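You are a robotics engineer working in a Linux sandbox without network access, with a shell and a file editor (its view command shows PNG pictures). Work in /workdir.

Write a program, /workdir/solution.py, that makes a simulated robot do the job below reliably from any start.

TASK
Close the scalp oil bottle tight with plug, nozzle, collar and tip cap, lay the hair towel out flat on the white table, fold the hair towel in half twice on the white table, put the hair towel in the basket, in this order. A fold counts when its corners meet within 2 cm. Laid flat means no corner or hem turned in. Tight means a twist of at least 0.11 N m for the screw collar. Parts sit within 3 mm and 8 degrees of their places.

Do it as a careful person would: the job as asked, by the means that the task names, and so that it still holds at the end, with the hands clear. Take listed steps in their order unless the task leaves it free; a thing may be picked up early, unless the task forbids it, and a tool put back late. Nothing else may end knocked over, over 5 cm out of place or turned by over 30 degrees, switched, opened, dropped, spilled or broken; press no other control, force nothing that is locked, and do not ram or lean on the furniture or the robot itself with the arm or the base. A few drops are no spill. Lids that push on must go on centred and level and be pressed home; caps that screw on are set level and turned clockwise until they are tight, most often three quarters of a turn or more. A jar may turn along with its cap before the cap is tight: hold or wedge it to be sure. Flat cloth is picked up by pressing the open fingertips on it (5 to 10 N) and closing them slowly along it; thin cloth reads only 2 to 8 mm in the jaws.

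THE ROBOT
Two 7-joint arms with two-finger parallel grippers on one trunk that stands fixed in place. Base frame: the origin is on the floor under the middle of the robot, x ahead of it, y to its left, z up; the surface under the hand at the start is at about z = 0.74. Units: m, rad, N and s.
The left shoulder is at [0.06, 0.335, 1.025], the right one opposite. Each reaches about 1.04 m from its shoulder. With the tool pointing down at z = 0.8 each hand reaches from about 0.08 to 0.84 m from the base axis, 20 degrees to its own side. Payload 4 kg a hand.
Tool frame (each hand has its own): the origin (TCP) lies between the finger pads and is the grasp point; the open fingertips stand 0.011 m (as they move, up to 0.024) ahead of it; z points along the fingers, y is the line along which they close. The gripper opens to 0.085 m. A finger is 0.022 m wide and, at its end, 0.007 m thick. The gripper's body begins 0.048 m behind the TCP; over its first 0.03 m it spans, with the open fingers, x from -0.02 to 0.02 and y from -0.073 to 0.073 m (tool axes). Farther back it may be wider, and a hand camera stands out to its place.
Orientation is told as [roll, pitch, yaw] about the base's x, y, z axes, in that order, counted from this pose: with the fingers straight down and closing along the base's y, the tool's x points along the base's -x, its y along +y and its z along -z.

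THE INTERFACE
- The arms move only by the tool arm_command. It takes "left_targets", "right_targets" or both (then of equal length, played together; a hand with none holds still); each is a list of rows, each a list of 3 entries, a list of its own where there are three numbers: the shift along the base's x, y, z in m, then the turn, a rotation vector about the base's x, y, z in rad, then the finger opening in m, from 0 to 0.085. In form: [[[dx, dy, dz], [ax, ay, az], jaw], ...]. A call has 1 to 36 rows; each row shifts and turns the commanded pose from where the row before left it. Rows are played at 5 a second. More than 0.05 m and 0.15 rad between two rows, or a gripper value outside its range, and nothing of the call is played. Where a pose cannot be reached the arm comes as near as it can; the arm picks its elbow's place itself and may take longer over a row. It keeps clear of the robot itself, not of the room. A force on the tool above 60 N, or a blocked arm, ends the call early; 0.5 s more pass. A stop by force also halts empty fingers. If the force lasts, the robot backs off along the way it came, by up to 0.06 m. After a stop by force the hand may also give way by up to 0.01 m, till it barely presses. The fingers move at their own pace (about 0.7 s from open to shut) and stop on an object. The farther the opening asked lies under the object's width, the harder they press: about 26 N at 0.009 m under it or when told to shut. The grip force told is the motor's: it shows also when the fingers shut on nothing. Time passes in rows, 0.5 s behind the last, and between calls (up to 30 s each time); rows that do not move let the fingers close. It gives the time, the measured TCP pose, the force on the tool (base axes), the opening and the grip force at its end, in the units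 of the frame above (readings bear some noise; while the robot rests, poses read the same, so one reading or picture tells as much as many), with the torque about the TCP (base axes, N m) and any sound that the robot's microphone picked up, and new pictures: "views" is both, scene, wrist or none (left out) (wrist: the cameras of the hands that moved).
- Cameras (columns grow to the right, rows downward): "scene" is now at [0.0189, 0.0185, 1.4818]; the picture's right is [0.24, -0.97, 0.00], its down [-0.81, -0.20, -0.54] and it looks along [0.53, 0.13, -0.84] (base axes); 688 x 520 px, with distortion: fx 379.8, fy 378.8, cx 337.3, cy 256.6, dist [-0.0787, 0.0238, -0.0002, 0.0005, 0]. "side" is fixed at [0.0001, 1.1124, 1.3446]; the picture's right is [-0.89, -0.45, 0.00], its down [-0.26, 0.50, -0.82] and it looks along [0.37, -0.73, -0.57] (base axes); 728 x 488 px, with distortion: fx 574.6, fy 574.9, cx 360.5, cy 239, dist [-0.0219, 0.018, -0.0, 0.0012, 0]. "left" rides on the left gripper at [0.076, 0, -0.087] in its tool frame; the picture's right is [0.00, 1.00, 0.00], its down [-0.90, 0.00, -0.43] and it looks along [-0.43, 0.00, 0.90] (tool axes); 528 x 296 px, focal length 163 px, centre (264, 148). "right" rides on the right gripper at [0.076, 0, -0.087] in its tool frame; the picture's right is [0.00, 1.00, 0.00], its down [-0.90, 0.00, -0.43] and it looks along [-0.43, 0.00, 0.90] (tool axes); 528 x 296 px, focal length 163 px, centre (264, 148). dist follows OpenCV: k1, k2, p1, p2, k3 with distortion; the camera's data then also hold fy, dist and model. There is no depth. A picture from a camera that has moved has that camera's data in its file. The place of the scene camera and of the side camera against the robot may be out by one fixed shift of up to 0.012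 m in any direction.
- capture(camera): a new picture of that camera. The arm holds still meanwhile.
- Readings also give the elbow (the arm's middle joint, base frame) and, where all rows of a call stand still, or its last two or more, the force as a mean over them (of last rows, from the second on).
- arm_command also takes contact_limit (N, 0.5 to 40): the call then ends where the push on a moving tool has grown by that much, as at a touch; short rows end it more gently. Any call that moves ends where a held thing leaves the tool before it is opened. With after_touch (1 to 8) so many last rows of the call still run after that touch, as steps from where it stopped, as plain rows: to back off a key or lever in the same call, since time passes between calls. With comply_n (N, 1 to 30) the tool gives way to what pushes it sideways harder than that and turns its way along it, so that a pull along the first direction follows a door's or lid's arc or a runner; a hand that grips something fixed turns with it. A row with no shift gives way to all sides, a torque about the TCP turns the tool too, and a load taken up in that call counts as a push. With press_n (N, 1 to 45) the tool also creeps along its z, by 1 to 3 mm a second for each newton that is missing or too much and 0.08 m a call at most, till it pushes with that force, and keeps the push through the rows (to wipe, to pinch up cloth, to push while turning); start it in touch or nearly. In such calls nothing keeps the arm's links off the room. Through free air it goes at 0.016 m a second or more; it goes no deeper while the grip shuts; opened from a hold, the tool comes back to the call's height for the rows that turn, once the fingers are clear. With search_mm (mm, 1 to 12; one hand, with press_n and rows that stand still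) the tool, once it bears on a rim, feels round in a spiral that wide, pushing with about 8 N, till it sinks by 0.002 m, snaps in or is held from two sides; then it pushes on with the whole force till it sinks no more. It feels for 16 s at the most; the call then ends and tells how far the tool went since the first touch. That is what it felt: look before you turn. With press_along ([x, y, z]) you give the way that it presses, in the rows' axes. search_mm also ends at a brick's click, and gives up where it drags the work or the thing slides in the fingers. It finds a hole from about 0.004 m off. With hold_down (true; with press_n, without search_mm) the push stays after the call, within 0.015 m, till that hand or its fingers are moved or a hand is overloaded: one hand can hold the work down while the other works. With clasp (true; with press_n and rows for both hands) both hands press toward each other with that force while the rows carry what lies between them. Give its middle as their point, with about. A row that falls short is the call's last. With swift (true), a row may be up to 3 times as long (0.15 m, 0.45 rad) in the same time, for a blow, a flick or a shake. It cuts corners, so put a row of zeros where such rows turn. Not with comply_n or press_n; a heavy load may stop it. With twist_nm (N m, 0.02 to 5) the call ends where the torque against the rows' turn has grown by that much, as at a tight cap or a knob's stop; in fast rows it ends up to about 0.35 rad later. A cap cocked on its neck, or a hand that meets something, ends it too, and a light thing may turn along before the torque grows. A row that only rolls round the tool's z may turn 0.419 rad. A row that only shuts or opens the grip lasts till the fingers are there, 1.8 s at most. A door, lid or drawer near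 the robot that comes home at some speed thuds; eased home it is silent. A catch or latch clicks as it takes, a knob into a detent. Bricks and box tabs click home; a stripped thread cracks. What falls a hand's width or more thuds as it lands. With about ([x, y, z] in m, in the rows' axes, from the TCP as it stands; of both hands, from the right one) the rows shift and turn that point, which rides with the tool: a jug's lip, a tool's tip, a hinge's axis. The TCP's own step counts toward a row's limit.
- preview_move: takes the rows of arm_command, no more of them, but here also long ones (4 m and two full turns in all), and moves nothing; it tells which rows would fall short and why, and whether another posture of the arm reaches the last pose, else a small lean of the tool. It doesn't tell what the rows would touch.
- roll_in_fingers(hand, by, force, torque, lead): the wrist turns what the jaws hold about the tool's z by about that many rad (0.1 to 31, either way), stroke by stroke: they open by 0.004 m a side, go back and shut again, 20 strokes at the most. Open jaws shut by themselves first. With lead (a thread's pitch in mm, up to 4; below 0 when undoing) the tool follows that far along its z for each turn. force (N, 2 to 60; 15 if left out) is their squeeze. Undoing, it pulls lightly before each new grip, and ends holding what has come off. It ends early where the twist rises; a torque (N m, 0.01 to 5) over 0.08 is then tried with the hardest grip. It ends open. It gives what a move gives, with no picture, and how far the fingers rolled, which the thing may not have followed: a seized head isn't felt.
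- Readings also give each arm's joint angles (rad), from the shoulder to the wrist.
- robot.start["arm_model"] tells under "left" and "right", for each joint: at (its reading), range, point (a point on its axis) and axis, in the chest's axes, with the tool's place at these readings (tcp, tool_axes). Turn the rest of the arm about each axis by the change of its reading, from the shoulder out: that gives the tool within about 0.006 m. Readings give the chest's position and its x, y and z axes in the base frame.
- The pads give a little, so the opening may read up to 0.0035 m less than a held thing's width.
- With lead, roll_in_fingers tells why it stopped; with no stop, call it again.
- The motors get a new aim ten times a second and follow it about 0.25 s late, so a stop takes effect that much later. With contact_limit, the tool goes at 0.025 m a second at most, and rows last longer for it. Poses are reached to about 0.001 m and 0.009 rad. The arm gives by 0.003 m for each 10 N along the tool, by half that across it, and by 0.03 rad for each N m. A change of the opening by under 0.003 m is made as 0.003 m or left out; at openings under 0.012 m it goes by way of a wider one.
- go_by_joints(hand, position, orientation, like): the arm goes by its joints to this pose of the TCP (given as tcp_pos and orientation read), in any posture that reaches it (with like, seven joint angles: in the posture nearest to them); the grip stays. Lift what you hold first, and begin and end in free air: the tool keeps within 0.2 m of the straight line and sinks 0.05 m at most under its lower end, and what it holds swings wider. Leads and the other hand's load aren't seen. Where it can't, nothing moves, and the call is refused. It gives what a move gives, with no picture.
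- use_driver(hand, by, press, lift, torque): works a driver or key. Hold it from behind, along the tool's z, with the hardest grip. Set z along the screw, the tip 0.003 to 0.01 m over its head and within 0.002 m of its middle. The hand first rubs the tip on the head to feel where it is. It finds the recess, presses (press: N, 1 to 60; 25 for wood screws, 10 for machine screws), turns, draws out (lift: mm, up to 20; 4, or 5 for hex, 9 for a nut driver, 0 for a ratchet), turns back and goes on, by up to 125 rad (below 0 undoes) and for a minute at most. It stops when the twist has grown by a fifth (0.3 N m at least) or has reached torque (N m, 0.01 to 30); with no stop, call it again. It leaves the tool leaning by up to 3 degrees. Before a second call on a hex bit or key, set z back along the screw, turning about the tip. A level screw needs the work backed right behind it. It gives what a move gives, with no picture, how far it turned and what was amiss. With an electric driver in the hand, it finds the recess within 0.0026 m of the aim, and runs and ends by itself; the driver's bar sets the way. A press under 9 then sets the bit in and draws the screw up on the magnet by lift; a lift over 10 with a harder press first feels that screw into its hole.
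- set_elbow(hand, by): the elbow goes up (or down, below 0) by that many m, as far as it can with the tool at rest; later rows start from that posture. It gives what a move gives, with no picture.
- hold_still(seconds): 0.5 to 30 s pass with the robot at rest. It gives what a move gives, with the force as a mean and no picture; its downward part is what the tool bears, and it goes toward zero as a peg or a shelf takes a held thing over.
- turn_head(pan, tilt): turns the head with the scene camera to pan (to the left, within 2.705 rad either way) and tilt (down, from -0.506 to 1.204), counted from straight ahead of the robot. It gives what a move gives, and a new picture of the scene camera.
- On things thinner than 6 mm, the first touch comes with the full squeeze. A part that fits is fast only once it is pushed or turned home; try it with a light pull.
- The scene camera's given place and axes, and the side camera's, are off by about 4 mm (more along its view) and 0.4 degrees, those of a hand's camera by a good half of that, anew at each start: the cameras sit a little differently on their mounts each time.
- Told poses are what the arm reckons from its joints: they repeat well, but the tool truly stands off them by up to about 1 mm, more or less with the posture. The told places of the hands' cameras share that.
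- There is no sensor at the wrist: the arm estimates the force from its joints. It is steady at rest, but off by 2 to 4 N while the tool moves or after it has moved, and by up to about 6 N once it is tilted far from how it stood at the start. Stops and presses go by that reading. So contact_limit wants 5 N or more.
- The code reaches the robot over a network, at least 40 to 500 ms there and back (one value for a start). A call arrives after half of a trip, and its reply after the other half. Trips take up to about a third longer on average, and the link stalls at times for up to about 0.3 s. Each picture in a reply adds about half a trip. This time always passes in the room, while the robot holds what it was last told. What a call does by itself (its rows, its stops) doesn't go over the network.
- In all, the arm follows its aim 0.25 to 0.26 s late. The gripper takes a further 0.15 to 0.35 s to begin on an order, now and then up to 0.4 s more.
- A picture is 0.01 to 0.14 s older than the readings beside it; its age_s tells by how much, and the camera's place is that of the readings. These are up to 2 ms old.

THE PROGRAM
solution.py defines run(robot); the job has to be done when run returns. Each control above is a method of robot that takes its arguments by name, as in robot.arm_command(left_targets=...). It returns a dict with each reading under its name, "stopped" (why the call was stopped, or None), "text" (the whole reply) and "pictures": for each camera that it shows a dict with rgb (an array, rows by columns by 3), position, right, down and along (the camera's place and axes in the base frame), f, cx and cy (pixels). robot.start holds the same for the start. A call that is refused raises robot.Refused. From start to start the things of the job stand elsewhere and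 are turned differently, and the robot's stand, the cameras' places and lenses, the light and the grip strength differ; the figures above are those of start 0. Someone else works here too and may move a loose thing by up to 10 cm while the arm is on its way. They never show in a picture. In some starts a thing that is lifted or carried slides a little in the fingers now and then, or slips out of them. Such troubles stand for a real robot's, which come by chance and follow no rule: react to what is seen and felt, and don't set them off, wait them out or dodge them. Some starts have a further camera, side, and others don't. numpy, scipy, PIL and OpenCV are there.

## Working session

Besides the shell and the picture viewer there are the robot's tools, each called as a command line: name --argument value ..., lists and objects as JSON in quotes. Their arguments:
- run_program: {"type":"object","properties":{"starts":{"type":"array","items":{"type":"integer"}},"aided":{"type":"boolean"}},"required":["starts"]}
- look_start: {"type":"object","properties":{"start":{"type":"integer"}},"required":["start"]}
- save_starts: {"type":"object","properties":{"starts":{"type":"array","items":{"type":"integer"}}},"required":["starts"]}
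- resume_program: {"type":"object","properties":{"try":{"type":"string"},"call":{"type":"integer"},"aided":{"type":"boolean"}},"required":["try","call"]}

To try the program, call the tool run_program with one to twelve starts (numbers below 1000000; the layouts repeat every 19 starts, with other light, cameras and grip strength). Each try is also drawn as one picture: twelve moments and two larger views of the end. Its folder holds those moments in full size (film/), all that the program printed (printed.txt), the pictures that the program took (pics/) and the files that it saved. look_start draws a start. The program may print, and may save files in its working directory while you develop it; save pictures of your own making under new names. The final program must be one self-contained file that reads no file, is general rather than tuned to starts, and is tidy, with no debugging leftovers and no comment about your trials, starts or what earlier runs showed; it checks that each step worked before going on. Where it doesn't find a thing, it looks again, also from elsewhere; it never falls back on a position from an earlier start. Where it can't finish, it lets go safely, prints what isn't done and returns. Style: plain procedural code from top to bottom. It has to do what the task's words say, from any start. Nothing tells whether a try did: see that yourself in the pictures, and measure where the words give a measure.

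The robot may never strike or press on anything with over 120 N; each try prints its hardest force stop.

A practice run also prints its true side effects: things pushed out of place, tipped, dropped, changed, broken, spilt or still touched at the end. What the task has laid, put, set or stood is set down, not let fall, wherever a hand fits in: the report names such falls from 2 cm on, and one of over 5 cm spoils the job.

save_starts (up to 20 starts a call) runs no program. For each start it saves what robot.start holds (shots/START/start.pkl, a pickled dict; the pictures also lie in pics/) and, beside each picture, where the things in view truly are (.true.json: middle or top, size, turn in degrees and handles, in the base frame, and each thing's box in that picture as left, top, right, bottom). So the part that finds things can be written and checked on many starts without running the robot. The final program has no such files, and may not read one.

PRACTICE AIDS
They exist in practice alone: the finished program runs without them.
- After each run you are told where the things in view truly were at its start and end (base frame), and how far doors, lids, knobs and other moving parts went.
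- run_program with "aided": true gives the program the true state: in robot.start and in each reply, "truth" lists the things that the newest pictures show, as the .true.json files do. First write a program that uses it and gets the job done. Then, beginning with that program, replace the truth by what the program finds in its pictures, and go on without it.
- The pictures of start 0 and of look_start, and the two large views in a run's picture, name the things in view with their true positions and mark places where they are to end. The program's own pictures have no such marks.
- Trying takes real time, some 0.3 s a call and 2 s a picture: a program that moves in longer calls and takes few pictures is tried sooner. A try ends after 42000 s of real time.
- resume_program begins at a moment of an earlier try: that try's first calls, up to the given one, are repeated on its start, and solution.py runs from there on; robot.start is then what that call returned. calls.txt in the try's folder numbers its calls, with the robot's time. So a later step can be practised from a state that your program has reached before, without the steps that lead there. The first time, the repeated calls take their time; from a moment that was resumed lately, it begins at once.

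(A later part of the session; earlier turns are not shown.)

```bash
cd /workdir; cat dev/towel.py
```

```text
TABLE = 0.74
LONG, SHORT = 0.454, 0.297
SLANT = np.arctan2(SHORT, LONG)
CELL = 0.002
INSET = 0.027
FLAP = 0.035


def across(vector):
    return np.array([-vector[1], vector[0]])


def spun(vector, angle):
    return rot([0, 0, angle])[:2, :2] @ vector


def at_height(xy, z):
    return np.concatenate([xy, np.full((*xy.shape[:-1], 1), z)], -1)


def grid(middle, size, cell=CELL):
    steps = np.arange(-size / 2, size / 2, cell)
    return np.stack(np.meshgrid(middle[0] + steps, middle[1] + steps, indexing="ij"), -1)


def teal(rgb):
    tone = tones(rgb)
    return (tone[..., 1] < -0.2) & (tone[..., 2] - tone[..., 1] > 0.2)


def towel_outline(picture, middle, z):
    """The towel's outline, anticlockwise with a point every 2 mm, or None."""
    xy = grid(middle, 0.8)
    rgb = sample(picture, at_height(xy, z))
    mask = ndimage.binary_opening(teal(rgb), np.ones((3, 3)))
    if mask.sum() * CELL ** 2 < 0.008:
        return None
    green = rgb[..., 1] - rgb[..., 0]
    mask |= ndimage.binary_dilation(mask, iterations=3) & (green > 0.4 * np.median(green[mask]))
    mask = cv2.morphologyEx(mask.astype(np.uint8), cv2.MORPH_CLOSE, cv2.getStructuringElement(cv2.MORPH_ELLIPSE, (9, 9)))
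    best = max(cv2.findContours(mask, cv2.RETR_EXTERNAL, cv2.CHAIN_APPROX_NONE)[0], key=cv2.contourArea)
    line = ndimage.gaussian_filter1d(xy[best[:, 0, 1], best[:, 0, 0]], 1.5, axis=0, mode="wrap")
    if cv2.contourArea(line.astype(np.float32), True) < 0:
        line = line[::-1]
    run = np.r_[0, np.cumsum(np.linalg.norm(np.diff(line, axis=0), axis=1))]
    return np.stack([np.interp(np.arange(0, run[-1], CELL), run, line[:, i]) for i in range(2)], 1)


def edge_gap(picture, point, outward, z, reach):
    """How far outward of a point the towel's edge runs; NaN if none is seen within reach."""
    steps = np.arange(-reach - 0.008, reach + 0.008, 0.0005)
    xy = point + steps[:, None, None] * outward + np.linspace(-0.008, 0.008, 5)[:, None] * across(outward)
    rgb = sample(picture, at_height(xy, z)).mean(1)
    last = max(np.flatnonzero(tones(rgb)[:, 1] < -0.18), default=0)
    if not 16 <= last < len(steps) - 16:
        return np.nan
    green = (rgb[:, 1] - rgb[:, 0])[last - 16:last + 16]
    return steps[last - 16] + 0.0005 * np.sum(green > (green[:6].mean() + green[-6:].mean()) / 2)


def corner_seen(picture, guess, outwards, z, reach):
    """A corner of the towel near a guess, from the two edges that face outwards; the guess where they aren't seen."""
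    for inside in (reach + 0.012, INSET):
        for out, other in (outwards, outwards[::-1]):
            guess = guess + out * np.nan_to_num(edge_gap(picture, guess - inside * other, out, z, reach))
    return guess


def tips_of(outline, span=0.045):
    """The outline's tips: index, place, inner angle and the heading into the cloth."""
    count = int(span / CELL)
    onward, back = np.roll(outline, -count, 0) - outline, np.roll(outline, count, 0) - outline
    start = np.arctan2(onward[:, 1], onward[:, 0])
    angle = (np.arctan2(back[:, 1], back[:, 0]) - start) % (2 * np.pi)
    least = (angle == ndimage.minimum_filter1d(angle, 2 * count, mode="wrap")) & (angle < 2.3)
    return [{"at": i, "xy": outline[i], "angle": angle[i], "into": start[i] + angle[i] / 2} for i in np.flatnonzero(least)]


def straight_hems(outline):
    """The hems that run straight from tip to tip."""
    hems = []
    for first, second in itertools.permutations(tips_of(outline), 2):
        chord = second["xy"] - first["xy"]
        inward, span = across(unit(chord)), np.linalg.norm(chord)
        between = np.roll(outline, -first["at"], 0)[:(second["at"] - first["at"]) % len(outline) + 1]
        bulge = np.abs((between - first["xy"]) @ inward).max()
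        blunt = [abs(tip["angle"] - 1.62) for tip in (first, second)]
        length, leg = (SHORT, LONG) if span < 0.34 else (LONG, SHORT)
        flaw = abs(span - length + 0.006) + bulge + 0.03 * sum(blunt)
        if bulge < 0.04 and min(blunt) < 0.45 and ((outline - first["xy"]) @ inward).max() > 0.72 * leg:
            hems.append({"tips": (first, second), "body": heading(inward), "leg": leg, "lack": length - 0.006 - span,
                         "flaw": flaw, "clean": flaw < 0.05 and max(blunt) < 0.45})
    return hems


def four_corners(outline):
    """The corners of the four straight sides that fit an outline (near right, far right, far left, near left), and its worst gap."""
    box = cv2.boxPoints(cv2.minAreaRect(outline.astype(np.float32))).astype(float)
    along = unit(max(np.roll(box, -1, 0) - box, key=lambda side: unit(side)[0]))
    axes = np.array([along, across(along)])
    local = outline @ axes.T
    low, high = local.min(0), local.max(0)
    side = np.argmin(np.hstack([local - low, high - local]), 1)
    inner = np.abs(local - (low + high) / 2) < (high - low) / 2 - 0.02
    lines = []
    for k in (0, 1, 2, 3):
        own = local[(side == k) & inner[:, 1 - k % 2]]
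        slope, offset = np.polyfit(own[:, 1 - k % 2], own[:, k % 2], 1) if len(own) > 9 else (0, np.r_[low, high][k])
        lines.append([1, -slope, offset] if k % 2 == 0 else [-slope, 1, offset])
    lines = np.array(lines)
    corners = np.array([np.linalg.solve(lines[[k, k - 3], :2], lines[[k, k - 3], 2]) for k in range(4)]) @ axes
    bulge = np.abs(local @ lines[:, :2].T - lines[:, 2]).min(1).max()
    return corners, max(bulge, *[np.linalg.norm(outline - corner, axis=1).min() for corner in corners])


def side_lengths(corners):
    """The lengths of the right, far, left and near side."""
    return np.linalg.norm(np.roll(corners, -1, 0) - corners, axis=1)


def lies_flat(outline):
    corners, gap = four_corners(outline)
    log("flat?", side_lengths(corners).round(3), round(gap, 4))
    return gap < 0.012 and np.abs(side_lengths(corners) - [LONG, SHORT, LONG, SHORT]).max() < 0.011


def aside(hand):
    return pose_at(hand, (0.46, place["towel"][1] + (0.36 if hand == "left" else -0.36), 1.02))


def raised(hand):
    here = pose_of(hand)
    return pose_at(hand, (*here[:2], max(here[2], 0.93)), here[3])


def look_at_towel(robot, middle, z=TABLE + 0.004, height=1.12):
    above = pose_at("left", (*(middle + [0, 0.02]), height), -np.pi / 2)
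    paths = {"left": [raised("left"), above], "right": [raised("right"), aside("right")]}
    picture = travel(robot, paths, jaw=OPEN, views="wrist")["pictures"]["left"]
    outline = towel_outline(picture, middle, z)
    seen(outline, picture, middle, z)
    for hand, path in paths.items():
        straighten(robot, hand, path[-1])
    return outline


def at_tip(tip):
    """A grip is a place and the heading along which the fingers close."""
    return {"xy": tip["xy"] + 0.042 * toward(tip["into"]), "closing": tip["into"] + np.pi / 2}


def on_hem(corner, other, body, depth, inset=INSET):
    """The grip on a hem next to a corner, with what a closer look at that corner needs."""
    outwards = (-toward(body), across(toward(body)) * np.sign((corner - other) @ across(toward(body))))
    return {"xy": corner - depth * outwards[0] - inset * outwards[1], "closing": body, "corner": corner, "outwards": outwards}


def grip_yaws(grips, end, turn):
    """For each hand the yaw that closes the fingers as wanted, suits its wrist and keeps its camera off the other hand."""
    middle = np.mean([grip["xy"] for grip in grips.values()], 0)

    def cost(yaws):
        strain, spots = 0, []
        for (hand, grip), yaw in zip(grips.items(), yaws):
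            last = end + spun(grip["xy"] - middle, turn)
            strain += max(abs(yaw - easy_yaw(hand, grip["xy"])), abs(yaw + turn - easy_yaw(hand, last))) ** 3
            spots.append(np.array([grip["xy"], grip["xy"] - 0.076 * toward(yaw)]))
        gap = np.linalg.norm(spots[0][:, None] - spots[-1], axis=2).min() if len(spots) > 1 else 1
        return strain + 1000 * max(0, 0.13 - gap)

    choices = [[nearest_turn(grip["closing"] - np.pi / 2, -np.pi, np.pi) + k * np.pi for k in (-1, 0, 1)] for grip in grips.values()]
    return dict(zip(grips, min(itertools.product(*choices), key=cost)))


def holds(hand):
    return not jaws[hand] and width(hand) > 0.0015


def pinch(robot, grips, yaws, layers):
    """Looks again at the grips from close by, presses the open fingertips on the cloth and closes them along it.

    On several layers the hand follows the closing, so that the finger on the cloth stays put and the layers don't slide."""
    jaw, press, height, tilt = {1: (0.058, 8, 0.031, 0), 2: (V["jaw2"], 11, 0.037, 0.05), 4: (0.075, 15, 0.047, 0.15)}[layers]

    def over(hand, z):
        lean = -tilt * across(toward(grips[hand]["closing"]))
        return level_pose(hand, (*grips[hand]["xy"], TABLE + z), yaws[hand]) + [0, 0, 0, 0, *lean]

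    closer = [hand for hand in grips if "corner" in grips[hand]]
    travel(robot, {hand: [over(hand, 0.19), over(hand, 0.11)] for hand in grips}, jaw=jaw, views="wrist" if closer else "none")
    for hand in closer:
        grip = grips[hand]
        change = corner_seen(now["pictures"][hand], grip["corner"], grip["outwards"], TABLE + 0.003 * layers, 0.02) - grip["corner"]
        grip["xy"] = grip["xy"] + change
        log("   closer", hand, ((grip["corner"] + change) * 1000).round(1), (change * 1000).round(1))
    travel(robot, {hand: [over(hand, height + 0.03), over(hand, height)] for hand in grips}, step=0.02)
    if layers == 1 or (layers == 4 and not V["follow4"]):
        steps = [(jaw, 0)] * 6 + [(gap, 0) for gap in np.linspace(jaw, 0.028, 5)[1:]] + [(0, 0)]
    else:
        gaps = np.arange(jaw - 0.004, 0.006 * layers, -0.004)
        steps = [(jaw, 0)] * 6 + [(gaps[0], 0.0003)] + [(gap, 0.002) for gap in gaps[1:]] + [(0, 0.002)] * 2 + [(0, 0)] * 2
    for grip in grips.values():
        grip["xy"] = grip["xy"] + sum(shift for _, shift in steps) * toward(grip["closing"])
    for _ in range(4):
        rows = {hand: [[[*(shift * toward(grip["closing"])).tolist(), 0], [0, 0, 0], float(gap)] for gap, shift in steps] for hand, grip in grips.items()}
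        if not play(robot, rows, press_n=press)["stopped"]:
            break
        log("pinch stopped", now["stopped"])
        steps = [step for step in steps[:-1] if step[0] < max(map(width, grips))] + [(0, 0)]
    for hand in grips:
        show("pinched", hand)


def carry(robot, hold, stations, **options):
    """Takes the hands that hold the towel through stations of their middle: place, height over the table and turn."""
    paths = {hand: [pose_at(hand, (*(xy + spun(arm, turn)), TABLE + z), yaw + turn) for xy, z, turn in stations]
             for hand, (arm, yaw) in hold.items()}
    reply = travel(robot, paths, **options)
    log("carry", *brief(reply), [(pose_of(hand).round(3).tolist(), width(hand), now[hand + "_force"]) for hand in hold])
    if options.get("views"):
        corners("carried")
    return not reply["stopped"] and all(map(holds, hold))


def let_go(robot, hands, sweep=None):
    """Opens the fingers and lifts them; a sweep on the way brushes the pinched hem over."""
    play(robot, {hand: still(0.058 if sweep is None else 0.03) for hand in hands})
    if sweep is not None:
        travel(robot, {hand: [shifted(pose_of(hand), *sweep)] for hand in hands}, step=0.01, jaw=0.058)
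    travel(robot, {hand: [shifted(pose_of(hand), dz=0.1)] for hand in hands}, step=0.03)


def take_hold(robot, grips, end, turn=0.0, layers=1, wider=0.0):
    """Pinches the towel and lifts it a little, to carry it to end and turn it on the way.

    Gives each hand's offset from the middle of the grips and its yaw, as they are to be there, or None."""
    pinch(robot, grips, grip_yaws(grips, end, turn), layers)
    middle = np.mean([grip["xy"] for grip in grips.values()], 0)
    hold = {hand: (spun(grip["xy"] - middle + wider / 2 * unit(grip["xy"] - middle), turn), pose_of(hand)[3] + turn) for hand, grip in grips.items()}
    if min(map(width, grips)) > 0.0015 * layers and carry(robot, hold, [(middle, 0.055, -turn)], step=0.02):
        return hold
    log("MISSED")
    let_go(robot, grips)
    return None


def take_up(robot, grips, body, trail, start, top, rise, wider=0.0, layers=1):
    """Lifts the towel by rise toward its body and lets it hang from top over start. The heading body is turned to trail."""
    middle = np.mean([grip["xy"] for grip in grips.values()], 0)
    turn = nearest_turn(trail - body, 0)
    hold = take_hold(robot, grips, start, turn, layers, wider)
    if hold is None:
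        return None
    over = middle + rise * toward(body)
    if carry(robot, hold, [(over, top, -turn), ((over + start) / 2, top, -turn / 2), (start, top, 0)], step=0.03):
        play(robot, {hand: still(0, 4) for hand in grips}, views="scene")
        corners("hang")
        return hold
    return recover(robot)


def recover(robot):
    """Lays the towel back on the table after a hand has lost it."""
    log("RECOVER")
    hand = next(filter(holds, HANDS), None)
    free = [other for other in HANDS if other != hand]
    play(robot, {other: still(OPEN) for other in free})
    travel(robot, {other: [raised(other), aside(other)] for other in free})
    if hand:
        way = toward(SLANT if hand == "left" else -SLANT)
        hold = {hand: (np.zeros(2), pose_of(hand)[3])}
        carry(robot, hold, [(tcp(hand)[:2], 0.4, 0), (place["towel"] - 0.2 * way, 0.54, 0)], step=0.03)
        carry(robot, hold, [(place["towel"] + 0.225 * way, 0.035, 0)], step=0.02)
        let_go(robot, [hand])


def relay(robot, grips, body, tail, trail, reach, drag, rise, wider=0.0):
    """Takes the towel up and trails it out: its tail ends at tail, toward the heading trail, and the hands reach before it."""
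    way = [(-drag - 0.02, reach + 0.037), (0.015 - drag, reach + 0.003), (0.045, reach - 0.02),
           (reach - 0.075, 0.09), (reach - 0.025, V["low"] + 0.01), (reach, V["low"])]
    stations = [(tail - gone * toward(trail), z, 0) for gone, z in way]
    hold = take_up(robot, grips, body, trail, stations[0][0], reach + 0.05, rise, wider)
    if hold is None:
        return False
    if not carry(robot, hold, stations, step=0.015):
        recover(robot)
        return False
    let_go(robot, grips)
    return True


def lay_by_hem(robot, hem, depth):
    """Lays the towel out by its near hem, toward the robot, or by its left one, toward the left."""
    lack, leg, trail = hem["lack"], hem["leg"], hem["trail"]
    turned_in = hem["clean"] and lack > 0.014
    inset = min(lack + 0.015, 0.05) if turned_in else INSET
    grips = {hand: at_tip(tip) if tip["angle"] < 1.2 else on_hem(tip["xy"], other["xy"], hem["body"], depth, inset)
             for hand, (tip, other) in zip(HANDS, (hem["tips"], hem["tips"][::-1]))}
    tail = place["towel"] + leg / 2 * toward(trail) - [0, 0 if leg == SHORT else 0.02 if hem["clean"] else 0.035]
    reach = leg - FLAP - (0 if hem["clean"] else 0.01)
    wider = 0.006 if turned_in else np.clip(lack + 0.002, 0, 0.012)
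    if leg == LONG:
        return relay(robot, grips, hem["body"], tail, trail, reach, 0.01, leg / 2, wider)
    # The right wrist works next to the left upper arm here, so the left arm stays bent with its elbow swung out.
    full, stretch["left"] = stretch["left"], 0.65
    move(robot, "left", level_pose("left", (*grips["left"]["xy"], 0.93), -np.pi))
    note(robot.set_elbow(hand="left", by=-0.13))
    log("elbow", now["left_elbow"])
    done = relay(robot, grips, hem["body"], tail, trail, reach, 0.01, leg / 2, wider)
    log("elbow", now["left_elbow"])
    move(robot, "right", raised("right"), aside("right"))
    note(robot.set_elbow(hand="left", by=0.2))
    log("elbow", now["left_elbow"], now["left_joint angles"])
    stretch["left"] = full
    return done


def flatten(robot, looked):
    """Lays the towel out by a tip, then by its diagonal, then by its hems until it lies flat. Gives its outline or None."""
    middle = place["towel"]
    last, misses = None, 0
    for _ in range(V["actions"]):
        outline = look_at_towel(robot, looked)
        looked = middle
        if lies_flat(outline):
            return outline
        tips = tips_of(outline)
        ends = max(itertools.combinations(tips, 2), key=lambda pair: np.linalg.norm(pair[0]["xy"] - pair[1]["xy"]), default=None)
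        hems = straight_hems(outline) if cv2.contourArea(outline.astype(np.float32)) > 0.27 * LONG * SHORT else []
        for hem in hems:
            hem["trail"] = -np.pi / 2 if hem["leg"] == SHORT else 0.0
        hems = [hem for hem in hems if np.cos(hem["body"] - hem["trail"]) > 0.5 and hem["trail"] != last
                and (hem["clean"] or (hem["trail"] == 0 and hem["flaw"] < 0.14))]
        if hems and last != "tip" and misses < 3:
            hem = min(hems, key=lambda hem: hem["flaw"] + 0.05 * (not hem["clean"]))
            step = hem["trail"]
            log("ACTION hem", round(step, 1), hem["clean"], round(hem["flaw"], 3), round(hem["lack"], 3), [round(float(tip["angle"]), 2) for tip in hem["tips"]])
            done = lay_by_hem(robot, hem, V["depth"] + 0.005 * misses)
        elif ends and last != "diagonal" and misses < 2 and np.linalg.norm(ends[0]["xy"] - ends[1]["xy"]) > 0.485:
            pair = sorted(ends, key=lambda tip: -tip["xy"] @ toward(1.0))
            line = pair[0]["xy"] - pair[1]["xy"]
            step, trail = "diagonal", SLANT + np.pi / 2
            log("ACTION", step)
            done = relay(robot, dict(zip(HANDS, map(at_tip, pair))), heading(across(line)), middle + 0.24 * toward(trail), trail, 0.24, 0, 0,
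                         np.clip(0.55 - np.linalg.norm(line), 0, 0.04))
        else:
            tips.sort(key=lambda tip: -np.linalg.norm(tip["xy"] - outline.mean(0)))
            tip = min(tips, key=lambda tip: tip["xy"] @ toward(SLANT)) if last == "tip" and not misses else tips[misses % len(tips)]
            step = "tip"
            log("ACTION", step)
            done = relay(robot, {"left": at_tip(tip)}, tip["into"], middle - 0.235 * toward(SLANT), SLANT + np.pi, 0.46, 0.055, 0.09)
        last, misses = (step, 0) if done else (last, misses + 1)
    return None


def lower_onto(robot, hold, grips, guesses, outwards, z, offsets, way, lead, sweep=None):
    """Looks at the corners that the held ones are to meet, and brings these down on them along a way."""
    ahead = outwards["left"][0]
    targets = {hand: corner_seen(now["pictures"][hand], guesses[hand], outwards[hand], z, 0.04) for hand in HANDS}
    log("   targets", [(t * 1000).round(1) for t in targets.values()])
    targets = {hand: targets[hand] - INSET * outwards[hand][1] + offsets[hand] for hand in HANDS}
    turn = nearest_turn(heading(targets["left"] - targets["right"]) - heading(hold["left"][0]), 0)
    end = np.mean([targets[hand] - spun(hold[hand][0], turn) for hand in lead], 0)
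    log("AIM", end.round(4), round(turn, 3))
    if not carry(robot, hold, [(end - back * spun(ahead, turn), height, turn) for back, height in way], step=0.012, views="wrist"):
        recover(robot)
        return False
    let_go(robot, grips, sweep)
    return True


def fold_once(robot, outline):
    """Takes the towel up by its near hem, combs its tail over the table's edge, lays half of it down and brings the hem back."""
    right, _, _, left = four_corners(outline)[0]
    body = heading(across(right - left))
    grips = {"left": on_hem(left, right, body, V["depth"]), "right": on_hem(right, left, body, V["depth"])}
    tail, ahead = np.array([place["edge"] + 0.05, place["towel"][1] - 0.007]), toward(0)
    hang = LONG - FLAP + 0.015
    hold = take_up(robot, grips, body, 0, tail - 0.085 * ahead, hang + 0.03, 0.1, 0.002)
    if hold is None:
        return False
    for way in V["way1"]:
        if not carry(robot, hold, [(tail + gone * ahead, z, 0) for gone, z in way], step=0.015, views="wrist"):
            recover(robot)
            return False
    outwards = {hand: (-ahead, sign * across(ahead)) for hand, sign in zip(HANDS, (1, -1))}
    guesses = {hand: tail + SHORT / 2 * outwards[hand][1] for hand in HANDS}
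    offsets = {hand: beyond * ahead + V["shift"] * across(ahead) for hand, beyond in zip(HANDS, V["beyond1"])}
    return lower_onto(robot, hold, grips, guesses, outwards, TABLE + 0.003, offsets, V["land1"], HANDS)


def fold_twice(robot, outline):
    """Pinches both layers at the right side and carries them over to the left side."""
    near, far, far_left, near_left = four_corners(outline)[0]
    ahead = across(unit(far - near))
    grips = {"left": on_hem(far, near, heading(ahead), V["depth2"][0]), "right": on_hem(near, far, heading(ahead), V["depth2"][1])}
    hold = take_hold(robot, grips, (near_left + far_left) / 2, layers=2)
    if hold is None:
        return False
    middle = np.mean([grip["xy"] for grip in grips.values()], 0)
    for way in V["way2"]:
        if not carry(robot, hold, [(middle + gone * ahead, z, 0) for gone, z in way], step=0.015, views="wrist"):
            recover(robot)
            return False
    outwards = {hand: (ahead, grips[hand]["outwards"][1]) for hand in HANDS}
    guesses = {"left": far_left - 0.01 * ahead, "right": near_left - 0.01 * ahead}
    offsets = {"left": -V["beyond2"][0] * ahead, "right": -V["beyond2"][1] * ahead}
    return lower_onto(robot, hold, grips, guesses, outwards, TABLE + 0.009, offsets, V["land2"], ["right"], 0.06 * ahead)


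def stow(robot, outline):
    """Pinches all layers at the near side, next to the corners, and lays the towel into the basket, far side first."""
    right, _, _, left = four_corners(outline)[0]
    body = heading(across(right - left))
    grips = {"right": on_hem(left, right, body, V["depth4"], V["inset4"])}
    tail, ahead = place["basket"] + [LONG / 4, SHORT / 4 - V["inset4"]], toward(np.pi)
    stations = [(tail + gone * ahead, z, 0) for gone, z in V["way4"]]
    hold = take_up(robot, grips, body, 0, stations[0][0], stations[0][1], 0.1, layers=4)
    if hold is None:
        return False
    carry(robot, hold, stations[1:], step=0.015, views="wrist")
    let_go(robot, grips)
    return True
```

```bash
cd /workdir; cat dev/r1.py; cat dev/dbg.py; cat dev/ids.py; cat tools/mk.sh; cat dev/see.py
```

```text
def run(robot):
    begin(robot)
    sid = start_id(robot)
    k = [0, 1, 2, 3, 4, 5, 6, 7, 10, 14, 15, 17].index(sid)
    jaw2, depth2 = [(0.064, 0.014), (0.07, 0.021)][k // 2 % 2]
    shift = [0.008, 0.012][k % 2]
    beyond = depth2 + jaw2 / 2 - 0.008 + shift
    V.update(actions=9, depth=0.010, low=0.035, shift=shift, beyond1=(0.035, 0.025), jaw2=jaw2, depth2=(depth2, depth2), beyond2=(beyond - 0.004, beyond),
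             way1=[[(-0.085, 0.41), (0.06, 0.41), (0.269, 0.2), (0.184, 0.175)]], land1=[(0.075, 0.13), (0.03, 0.075), (0.0, 0.045)],
             way2=[[(0.025, 0.075), (0.1, 0.125)]], land2=[(0.042, 0.105), (0.012, 0.072), (0.0, 0.06)],
             follow4=k % 3 > 0, depth4=0.02, inset4=0.075, way4=[(-0.012, 0.275), (-0.008, 0.215), (0.03, 0.175), (0.11, 0.1), (0.155, 0.06), (0.172, 0.05)])
    log("START", sid, V["shift"], depth2, round(beyond, 3), V["follow4"])
    heap = np.array(truth("hair towel")["centre"][:2])
    T = heap + [0.136, 0.008]
    place.update(towel=T + [-0.11, -0.033], edge=T[0] - 0.35, basket=np.array(truth("basket")["centre"][:2]))
    for hand in HANDS:
        straighten(robot, hand, aside(hand))
    outline = flatten(robot, heap)
    if outline is None:
        return
    log("FLAT", now["clock"])
    if not fold_once(robot, outline):
        return
    outline = look_at_towel(robot, place["towel"] - [0.08, 0.0], TABLE + 0.008, 1.02)
    log("FOLD1", now["clock"])
    if not fold_twice(robot, outline):
        return
    outline = look_at_towel(robot, place["towel"] + [-0.08, 0.07], TABLE + 0.012, 0.98)
    log("FOLD2", now["clock"])
    move(robot, "left", aside("left"))
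    stow(robot, outline)
    log("STOWED", now["clock"])
    move(robot, "right", pose_at("right", (*place["basket"], 1.0), -np.pi), jaw=OPEN, views="both")
    corners("END")

place = {}
V = {}
LOG = open("log.txt", "w")


def log(*what):
    print(*what, file=LOG, flush=True)


def show(tag, hand):
    log(tag, "t", now["clock"], "r", round(time.time() - T0), hand[0], pose_of(hand).round(3).tolist(), "F", now[hand + "_force"], "w", now[hand + "_width"], now[hand + "_finger_force"], *brief(now))


def corners(tag):
    t = now.get("truth") and truth("hair towel")
    log("  ", tag, now["clock"], t and (np.array(t["own_corners"]) * 1000).round().astype(int).tolist(), t and t["lies_open"], "box", t and (np.array(t["corners"])[:, :2] * 1000).round().astype(int).tolist(), "top", t and t["top_z"])
    return t and np.array(t["own_corners"])


count = [0]


def seen(outline, picture, middle, z):
    count[0] += 1
    steps = np.arange(-0.4, 0.4, CELL)
    xy = np.stack(np.meshgrid(middle[0] - steps, middle[1] - steps, indexing="ij"), -1)
    im = np.nan_to_num(sample(picture, np.dstack([xy, np.full(xy.shape[:2], z)]))).astype(np.uint8)[..., ::-1].copy()
    px = lambda p: tuple(int(round(v)) for v in ((middle - p[:2] + 0.4) / CELL)[::-1])
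    c = corners("look %d" % count[0])
    if outline is not None:
        for tip in tips_of(outline):
            cv2.circle(im, px(tip["xy"]), 4, (0, 0, 255), 1)
        q, g = four_corners(outline)
        log("   quad", (q * 1000).round().astype(int).tolist(), round(g, 4), "tips", [(t["xy"].round(3).tolist(), round(float(t["angle"]), 2)) for t in tips_of(outline)], "hems", [(round(h["body"], 1), round(float(h["flaw"]), 3)) for h in straight_hems(outline)])
    if c is not None:
        for p in c:
            cv2.circle(im, px(p), 2, (255, 0, 255), -1)
    cv2.imwrite("look%02d.png" % count[0], im)
IDS = {0: [0.4956, 0.5236], 1: [0.4213, 0.3453], 2: [0.3773, 0.4407], 3: [0.5092, 0.4599], 4: [0.4589, 0.5895], 5: [0.4398, 0.6105], 6: [0.3798, 0.4988], 7: [0.424, 0.4887], 8: [0.4046, 0.463], 9: [0.5095, 0.5709], 10: [0.1635, 0.6577], 11: [0.4874, 0.4708], 12: [0.441, 0.4458], 13: [0.3964, 0.4852], 14: [0.4388, 0.6112], 15: [0.3373, 0.4843], 16: [0.3942, 0.4878], 17: [0.4633, 0.5011], 18: [0.4355, 0.4515]}

def start_id(robot):
    p = np.array(robot.start["left_tcp_pos"][:2])
    return min(IDS, key=lambda i: np.linalg.norm(p - IDS[i]))
cd /workdir && cat dev/base.py dev/ids.py dev/see.py dev/cal.py dev/dbg.py dev/towel.py "$@" > solution.py && python3 -m py_compile solution.py

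def balanced(rgb):
    """A picture without its colour cast: the palest part of it, the table, comes out grey."""
    pale = rgb.min(2)
    white = np.median(rgb[pale >= np.percentile(pale, 85)], axis=0)
    return rgb * (200 / white)


def sample(picture, points):
    """The colours that a picture shows at points of the base frame; NaN where it doesn't show them."""
    seen = (points - picture["position"]) @ picture["axes"].T
    depth = np.where(seen[..., 2] > 0.01, seen[..., 2], np.nan)
    x, y = seen[..., 0] / depth, seen[..., 1] / depth
    k1, k2 = picture.get("dist", (0, 0))[:2]
    bend = 1 + k1 * (x * x + y * y) + k2 * (x * x + y * y) ** 2
    at = [picture["cy"] + picture.get("fy", picture["f"]) * y * bend - 0.5, picture["cx"] + picture["f"] * x * bend - 0.5]
    at = np.nan_to_num(at, nan=-9)
    return np.stack([ndimage.map_coordinates(picture["rgb"][..., i], at, float, order=1, cval=np.nan) for i in range(3)], -1)


def tones(rgb):
    """Lightness, redness and blueness, as logarithms."""
    red, green, blue = np.moveaxis(np.log(rgb + 12.0), -1, 0)
    return np.stack([green, red - green, blue - green], -1)


def rings(picture, xy, z, radii):
    """The tones on rings round a place: radius by angle."""
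    around = toward(np.linspace(0, 2 * np.pi, 48, endpoint=False)).T
    points = np.asarray(xy) + radii[:, None, None] * around
    return tones(sample(picture, np.dstack([points, np.full(points.shape[:2], z)])))


def round_middle(picture, xy, z, radius):
    """The middle of a round thing seen from above, near xy, and the share of its edges that run round it."""
    radii = np.arange(0.45 * radius, radius + 0.003, 0.0005)

    def edges(at):
        return np.nan_to_num(np.diff(rings(picture, at, z, radii), axis=0)) * [0.5, 1, 1]

    def blur(at):
        return -np.sum(edges(at).mean(axis=1) ** 2)

    steps = np.arange(-0.008, 0.0081, 0.002)
    first = min((xy + [dx, dy] for dx in steps for dy in steps), key=blur)
    simplex = first + np.array([[0, 0], [0.001, 0], [0, 0.001]])
    best = optimize.minimize(blur, first, method="Nelder-Mead", options={"initial_simplex": simplex, "xatol": 2e-5})
    return best.x, -best.fun / (np.sum((edges(best.x) ** 2).mean(axis=1)) + 1e-9)
```

```bash
cd /workdir; cat dev/base.py; cat tools/mock.py; cat tools/folds.py; cat tools/t19.py
```

```text
import itertools
import time
import cv2
import numpy as np
from scipy import ndimage, optimize
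from scipy.spatial.transform import Rotation

HANDS = ("left", "right")
SHOULDER = {"left": np.array([0.06, 0.335, 1.025]), "right": np.array([0.06, -0.335, 1.025])}
DOWN = np.diag([-1.0, 1.0, -1.0])
OPEN = 0.085

now = {}
jaws = {"left": OPEN, "right": OPEN}
stretch = {"left": 0.722, "right": 0.722}
mounts = {"left": np.zeros(3), "right": np.zeros(3)}


def rot(vector):
    return Rotation.from_rotvec(vector).as_matrix()


def unit(vector):
    return np.asarray(vector, float) / (np.linalg.norm(vector) + 1e-12)


def heading(vector):
    return float(np.arctan2(vector[1], vector[0]))


def toward(angle):
    return np.array([np.cos(angle), np.sin(angle)])


def nearest_turn(angle, wanted, period=2 * np.pi):
    return angle + period * np.round((wanted - angle) / period)


def note(reply):
    """Keeps a reply's readings, and puts the hands' cameras where they truly sit."""
    now.update(reply)
    now["pictures"] = {name: dict(picture) for name, picture in (reply.get("pictures") or {}).items()}
    for name, picture in now["pictures"].items():
        picture["rgb"] = balanced(picture["rgb"])
        picture["axes"] = np.array([picture["right"], picture["down"], picture["along"]])
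        picture["position"] = picture["position"] + mounts.get(name, np.zeros(3)) @ picture["axes"]
    return now


def tcp(hand):
    return np.array(now[hand + "_tcp_pos"], float)


def width(hand):
    return now[hand + "_width"]


def tool_axes(pose):
    """A pose is x, y, z, the yaw of the upright tool, and its lean about the base's x and y."""
    return rot([pose[4], pose[5], 0]) @ rot([0, 0, pose[3]]) @ DOWN


def pose_of(hand):
    axes = Rotation.from_euler("xyz", now[hand + "_orientation"]).as_matrix() @ DOWN
    lean = np.cross([0, 0, -1], axes[:, 2])
    lean = unit(lean) * np.arctan2(np.linalg.norm(lean), -axes[2, 2])
    wound = now[hand + "_joint angles"][6] * (-1 if hand == "left" else 1)
    yaw = nearest_turn(heading(-(rot(-lean) @ axes)[:, 0]), easy_yaw(hand, tcp(hand)) + wound)
    return np.array([*tcp(hand), yaw, lean[0], lean[1]])


def easy_yaw(hand, place):
    """The yaw at which the last joint stands in the middle of its range."""
    return heading(np.asarray(place[:2]) - SHOULDER[hand][:2]) - np.pi


def reachable(hand, pose):
    upper, fore, wrist = 0.421, 0.314, 0.31
    fingers = tool_axes(pose)[:, 2]
    line = pose[:3] - wrist * fingers - SHOULDER[hand]
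    span = np.linalg.norm(line)
    if not 0.252 < span < stretch[hand]:
        return False
    line /= span
    along = (upper ** 2 - fore ** 2 + span ** 2) / (2 * span)
    elbow = along * line + np.sqrt(upper ** 2 - along ** 2) * unit(np.array([0, 0, 1]) - line[2] * line)
    return (span * line - elbow) @ fingers / fore > np.cos(1.8)


def pose_at(hand, place, yaw=None):
    """The pose at a place, leaning from or to the shoulder no more than the reach asks for."""
    out = toward(easy_yaw(hand, place) + np.pi)
    yaw = easy_yaw(hand, place) if yaw is None else yaw
    way = 1 if np.linalg.norm(np.add(place, [0, 0, 0.31]) - SHOULDER[hand]) > 0.26 else -1
    for angle in way * np.arange(0, 1.6, 0.02):
        pose = np.array([*place, yaw, angle * out[1], -angle * out[0]])
        if reachable(hand, pose):
            break
    return pose


def level_pose(hand, place, yaw):
    """The pose at a place with both fingertips at one height: it leans only about the line along which they close."""
    out = easy_yaw(hand, place) + np.pi
    way = nearest_turn(yaw, out, np.pi)
    for lean in sorted(np.arange(-0.3, 0.62, 0.02), key=abs):
        twist = np.sign(out - way) * np.clip(2 * lean, 0, min(abs(out - way), 0.25))
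        x, y = toward(way + twist)
        pose = np.array([*place, yaw + twist, lean * y, -lean * x])
        if reachable(hand, pose):
            return pose
    return pose_at(hand, place, yaw)


def row(first, second, jaw):
    turn = Rotation.from_matrix(tool_axes(second) @ tool_axes(first).T).as_rotvec()
    return [(second - first)[:3].tolist(), turn.tolist(), float(jaw)]


def still(jaw, count=1):
    return [[[0, 0, 0], [0, 0, 0], float(jaw)] for _ in range(count)]


def play(robot, rows, **options):
    count = len(next(iter(rows.values())))
    for first in range(0, count, 36):
        part = {hand + "_targets": own[first:first + 36] for hand, own in rows.items()}
        reply = note(robot.arm_command(**part, **options))
        for hand, own in rows.items():
            jaws[hand] = own[first:first + 36][-1][2]
        if reply["stopped"]:
            break
    return reply


def travel(robot, paths, step=0.045, jaw=None, **options):
    """Takes each hand through its list of poses; the hands pass their n-th poses together."""
    at = {hand: pose_of(hand) for hand in paths}
    rows = {hand: [] for hand in paths}
    for leg in zip(*paths.values()):
        goals = dict(zip(paths, leg))
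        need = max(max(np.linalg.norm(goals[h][:3] - at[h][:3]) / step,
                       np.linalg.norm(goals[h][3:] - at[h][3:]) / 0.135) for h in paths)
        for hand in paths:
            poses = np.linspace(at[hand], goals[hand], max(1, int(np.ceil(need))) + 1)
            rows[hand] += [row(a, b, jaws[hand] if jaw is None else jaw) for a, b in zip(poses, poses[1:])]
        at = goals
    return play(robot, rows, **options)


def move(robot, hand, *poses, **options):
    return travel(robot, {hand: poses}, **options)


def straighten(robot, hand, pose):
    """Takes a free hand to a pose with the elbow over the line from shoulder to wrist, if the arm is twisted."""
    if abs(now[hand + "_joint angles"][2]) < 1.2 and now[hand + "_joint angles"][1] > -0.2:
        return
    way = -1 if hand == "left" else 1
    easy = easy_yaw(hand, pose)
    like = [way * (easy + np.pi), 0.4, 0.0, 1.4, 0.0, 1.35, way * (pose[3] - easy)]
    orientation = Rotation.from_matrix(tool_axes(pose) @ DOWN).as_euler("xyz")
    try:
        note(robot.go_by_joints(hand=hand, position=pose[:3].tolist(), orientation=orientation.tolist(), like=like))
        log("straightened", hand, now[hand + "_joint angles"], *brief(now))
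    except robot.Refused as refusal:
        print("The", hand, "arm keeps its posture:", refusal)


def shifted(pose, dx=0.0, dy=0.0, dz=0.0):
    return pose + np.array([dx, dy, dz, 0, 0, 0])


def begin(robot):
    note(robot.start)
    for hand in HANDS:
        if hand in now["pictures"] and width(hand) > 0.084:
            mounts[hand] = mount_error(now["pictures"][hand])[0]
        jaws[hand] = 0.0 if now[hand + "_finger_force"] > 3 else min(OPEN, width(hand))


def truth(name):
    for t in now["truth"]:
        if t["name"] == name:
            return t


def brief(reply):
    return [l[:160] for l in reply["text"].split("\n") if not any(l.startswith(k) for k in ("clock", "left_", "right_", "chest", "head", "left joints", "right joints"))]


def show(tag, hand):
    print(tag, "t", now["clock"], "r", round(time.time() - T0), hand[0], pose_of(hand).round(3).tolist(), "F", now[hand + "_force"], "w", now[hand + "_width"], now[hand + "_finger_force"], *brief(now), flush=True)

T0 = time.time()
import sys,os,glob,pickle,json
os.makedirs('/tmp/mock',exist_ok=True); os.chdir('/tmp/mock')
exec(open('/workdir/solution.py').read())
sys.path.insert(0,'/workdir/tools'); from ortho import load
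class Mock:
    class Refused(Exception): pass
    def __init__(s,start,pics):
        s.start=pickle.load(open(f'/workdir/shots/{start}/start.pkl','rb'))
        s.start['truth']=json.load(open(f'/workdir/shots/{start}/pics/000_scene.true.json'))['things']
        s.r={k:v for k,v in s.start.items() if k!='pictures'}; s.pics=pics; s.n=0; s.worst=0
    def arm_command(s,views=None,**k):
        for h in HANDS:
            rows=k.get(h+'_targets')
            if not rows: continue
            p=np.array(s.r[h+'_tcp_pos'],float); R=Rotation.from_euler('xyz',s.r[h+'_orientation'])
            j=list(s.r[h+'_joint angles']); y0=pose_of(h)[3]-easy_yaw(h,p)
            for d,a,jaw in rows:
                assert np.linalg.norm(d)<=.05 and np.linalg.norm(a)<=.15,(d,a)
                e=easy_yaw(h,p); p=p+d; R=Rotation.from_rotvec(a)*R; y0+=a[2]-(easy_yaw(h,p)-e)
                s.worst=max(s.worst,abs(y0))
            if abs(y0)>2.6: print("wrist",h,round(y0,2),s.r["clock"],p.round(2))
            j[6]=y0*(-1 if h=='left' else 1); j[1]=.4; j[2]=0
            s.r.update({h+'_tcp_pos':p.tolist(),h+'_orientation':R.as_euler('xyz').tolist(),h+'_width':max(jaw,.008),h+'_joint angles':j})
        s.r['clock']=round(s.r['clock']+.2*len(next(v for kk,v in k.items() if kk.endswith('targets')))+.8,1); s.r['stopped']=None; s.r['text']=''
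        out=dict(s.r)
        if views=='wrist': 
            look=abs(out['left_tcp_pos'][2]-1.05)<.08 and 'left_targets' in k and 'right_targets' in k and k['left_targets'][-1][2]==OPEN
            s.n+=look; out['pictures']={h:load(s.pics[min(s.n-1,len(s.pics)-1)]) for h in HANDS}
        return out
    def set_elbow(s,**k): return dict(s.r)
    def go_by_joints(s,**k): raise s.Refused('mock')
run_,start=sys.argv[1],int(sys.argv[2])
pics=sorted(glob.glob(f'/workdir/runs/{run_}_start{start}/pics/*_left.png'))[2:]
if len(sys.argv)>3: pics=['/workdir/runs/'+p for p in sys.argv[3:]]
m=Mock(start,pics); run(m); print('worst wrist',m.worst,m.r['clock'])
import sys,re,glob,json,numpy as np
for d in sorted(glob.glob('runs/%s_start*'%sys.argv[1]),key=lambda s:int(s.split('start')[1])):
    L=open(d+'/log.txt').read().split('\n'); acts=[]; last=None; out=[]
    for l in L:
        m=re.search(r'(look \d+|END) [\d.]+ (\[\[.*?\]\]) ([\d.]+)',l)
        if m: last=np.array(json.loads(m.group(2))); op=m.group(3)
        if l.startswith('ACTION'): acts.append({'tip':'T','diagonal':'D'}.get(l.split()[1]) or ('N' if l.split()[2]=='0.0' else 'L' if l.split()[2]=='-1.6' else 'R')+('' if l.split()[3]=='True' else '?'))
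        if l.startswith('MISSED'): acts.append('miss')
        if l.startswith('RECOVER'): acts.append('rec')
        if l.startswith('FLAT'): acts.append('FLAT@%.0f'%float(l.split()[1]))
        if l.startswith('FOLD1'):
            c=last[np.argsort(last[:,1])]; o=[]
            for p in (c[:2],c[2:]):
                p=p[np.argsort(p[:,2])]; o.append((p[1]-p[0])[:2].tolist())
            out.append('F1 R%s L%s'%tuple(o)); order=[int(np.where((last==p).all(1))[0][0]) for p in (*sorted(c[2:].tolist(),key=lambda p:p[2]),*sorted(c[:2].tolist(),key=lambda p:-p[2]))]
        if l.startswith('FOLD2') or (m and m.group(1)=='END'):
            c=last[order][:,:2]; c=c-c[0]
            out.append('%s x%s y%s =%d'%(l.split()[0][-2:],c[1:,0].tolist(),c[1:,1].tolist(),np.linalg.norm(c[:,None]-c,axis=2).max()))
    print(L[0][6:],' '.join(acts)); print('      ',' | '.join(out).replace(', ',','))
import glob,re,ast,sys,numpy as np
for d in sorted(glob.glob('runs/033_*')+glob.glob('runs/035_*')):
    L=open(d+'/log.txt').read().split('\n')
    try: i=[k for k,l in enumerate(L) if l.startswith('FLAT')][0]; j=[k for k,l in enumerate(L) if l.startswith('FOLD1')][0]
    except IndexError: continue
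    S=L[i:j]
    try:
        flat=np.array(ast.literal_eval(re.search(r'\[\[.*?\]\]',[l for l in L[:i] if 'look' in l][-1]).group(0)))
        pin=[(ast.literal_eval(re.search(r'\[.*?\]',l).group(0)),float(re.search(r' w (\S+)',l).group(1))) for l in S if l.startswith('pinched')]
        car=[ast.literal_eval(l[l.index('[(['):]) for l in S if l.startswith('carry')]
        cs=[np.array(ast.literal_eval(re.search(r'\[\[.*?\]\]',l).group(0))) for l in S if re.match(r'\s+(hang|carried|look)',l)]
    except Exception as e: print(d,e); continue
    out=[]
    for h in (0,1):
        P=np.array(pin[h][0][:2])*1000; k=np.argmin(np.linalg.norm(flat[:,:2]-P,axis=1))
        land=np.array(car[-1][h][0][:3])*1000
        t=np.argmin([np.linalg.norm(cs[-1][m,:2]-cs[-1][k,:2])+1e3*(m==k) for m in range(4)])
        out.append('%s k%d dep %2d in %3d w %.1f hangdz %3d flap %3d side %3d z %d | off %s'%('LR'[h],k,P[0]-flat[k,0],P[1]-flat[k,1],pin[h][1]*1000,cs[-3][k,2]-car[-2][h][0][2]*1000,land[0]-cs[-1][k,0],cs[-1][k,1]-land[1],cs[-1][k,2],(cs[-1][k,:2]-cs[-1][t,:2]).tolist()))
    print(d[5:].ljust(11),*[o.ljust(75) for o in out])
```

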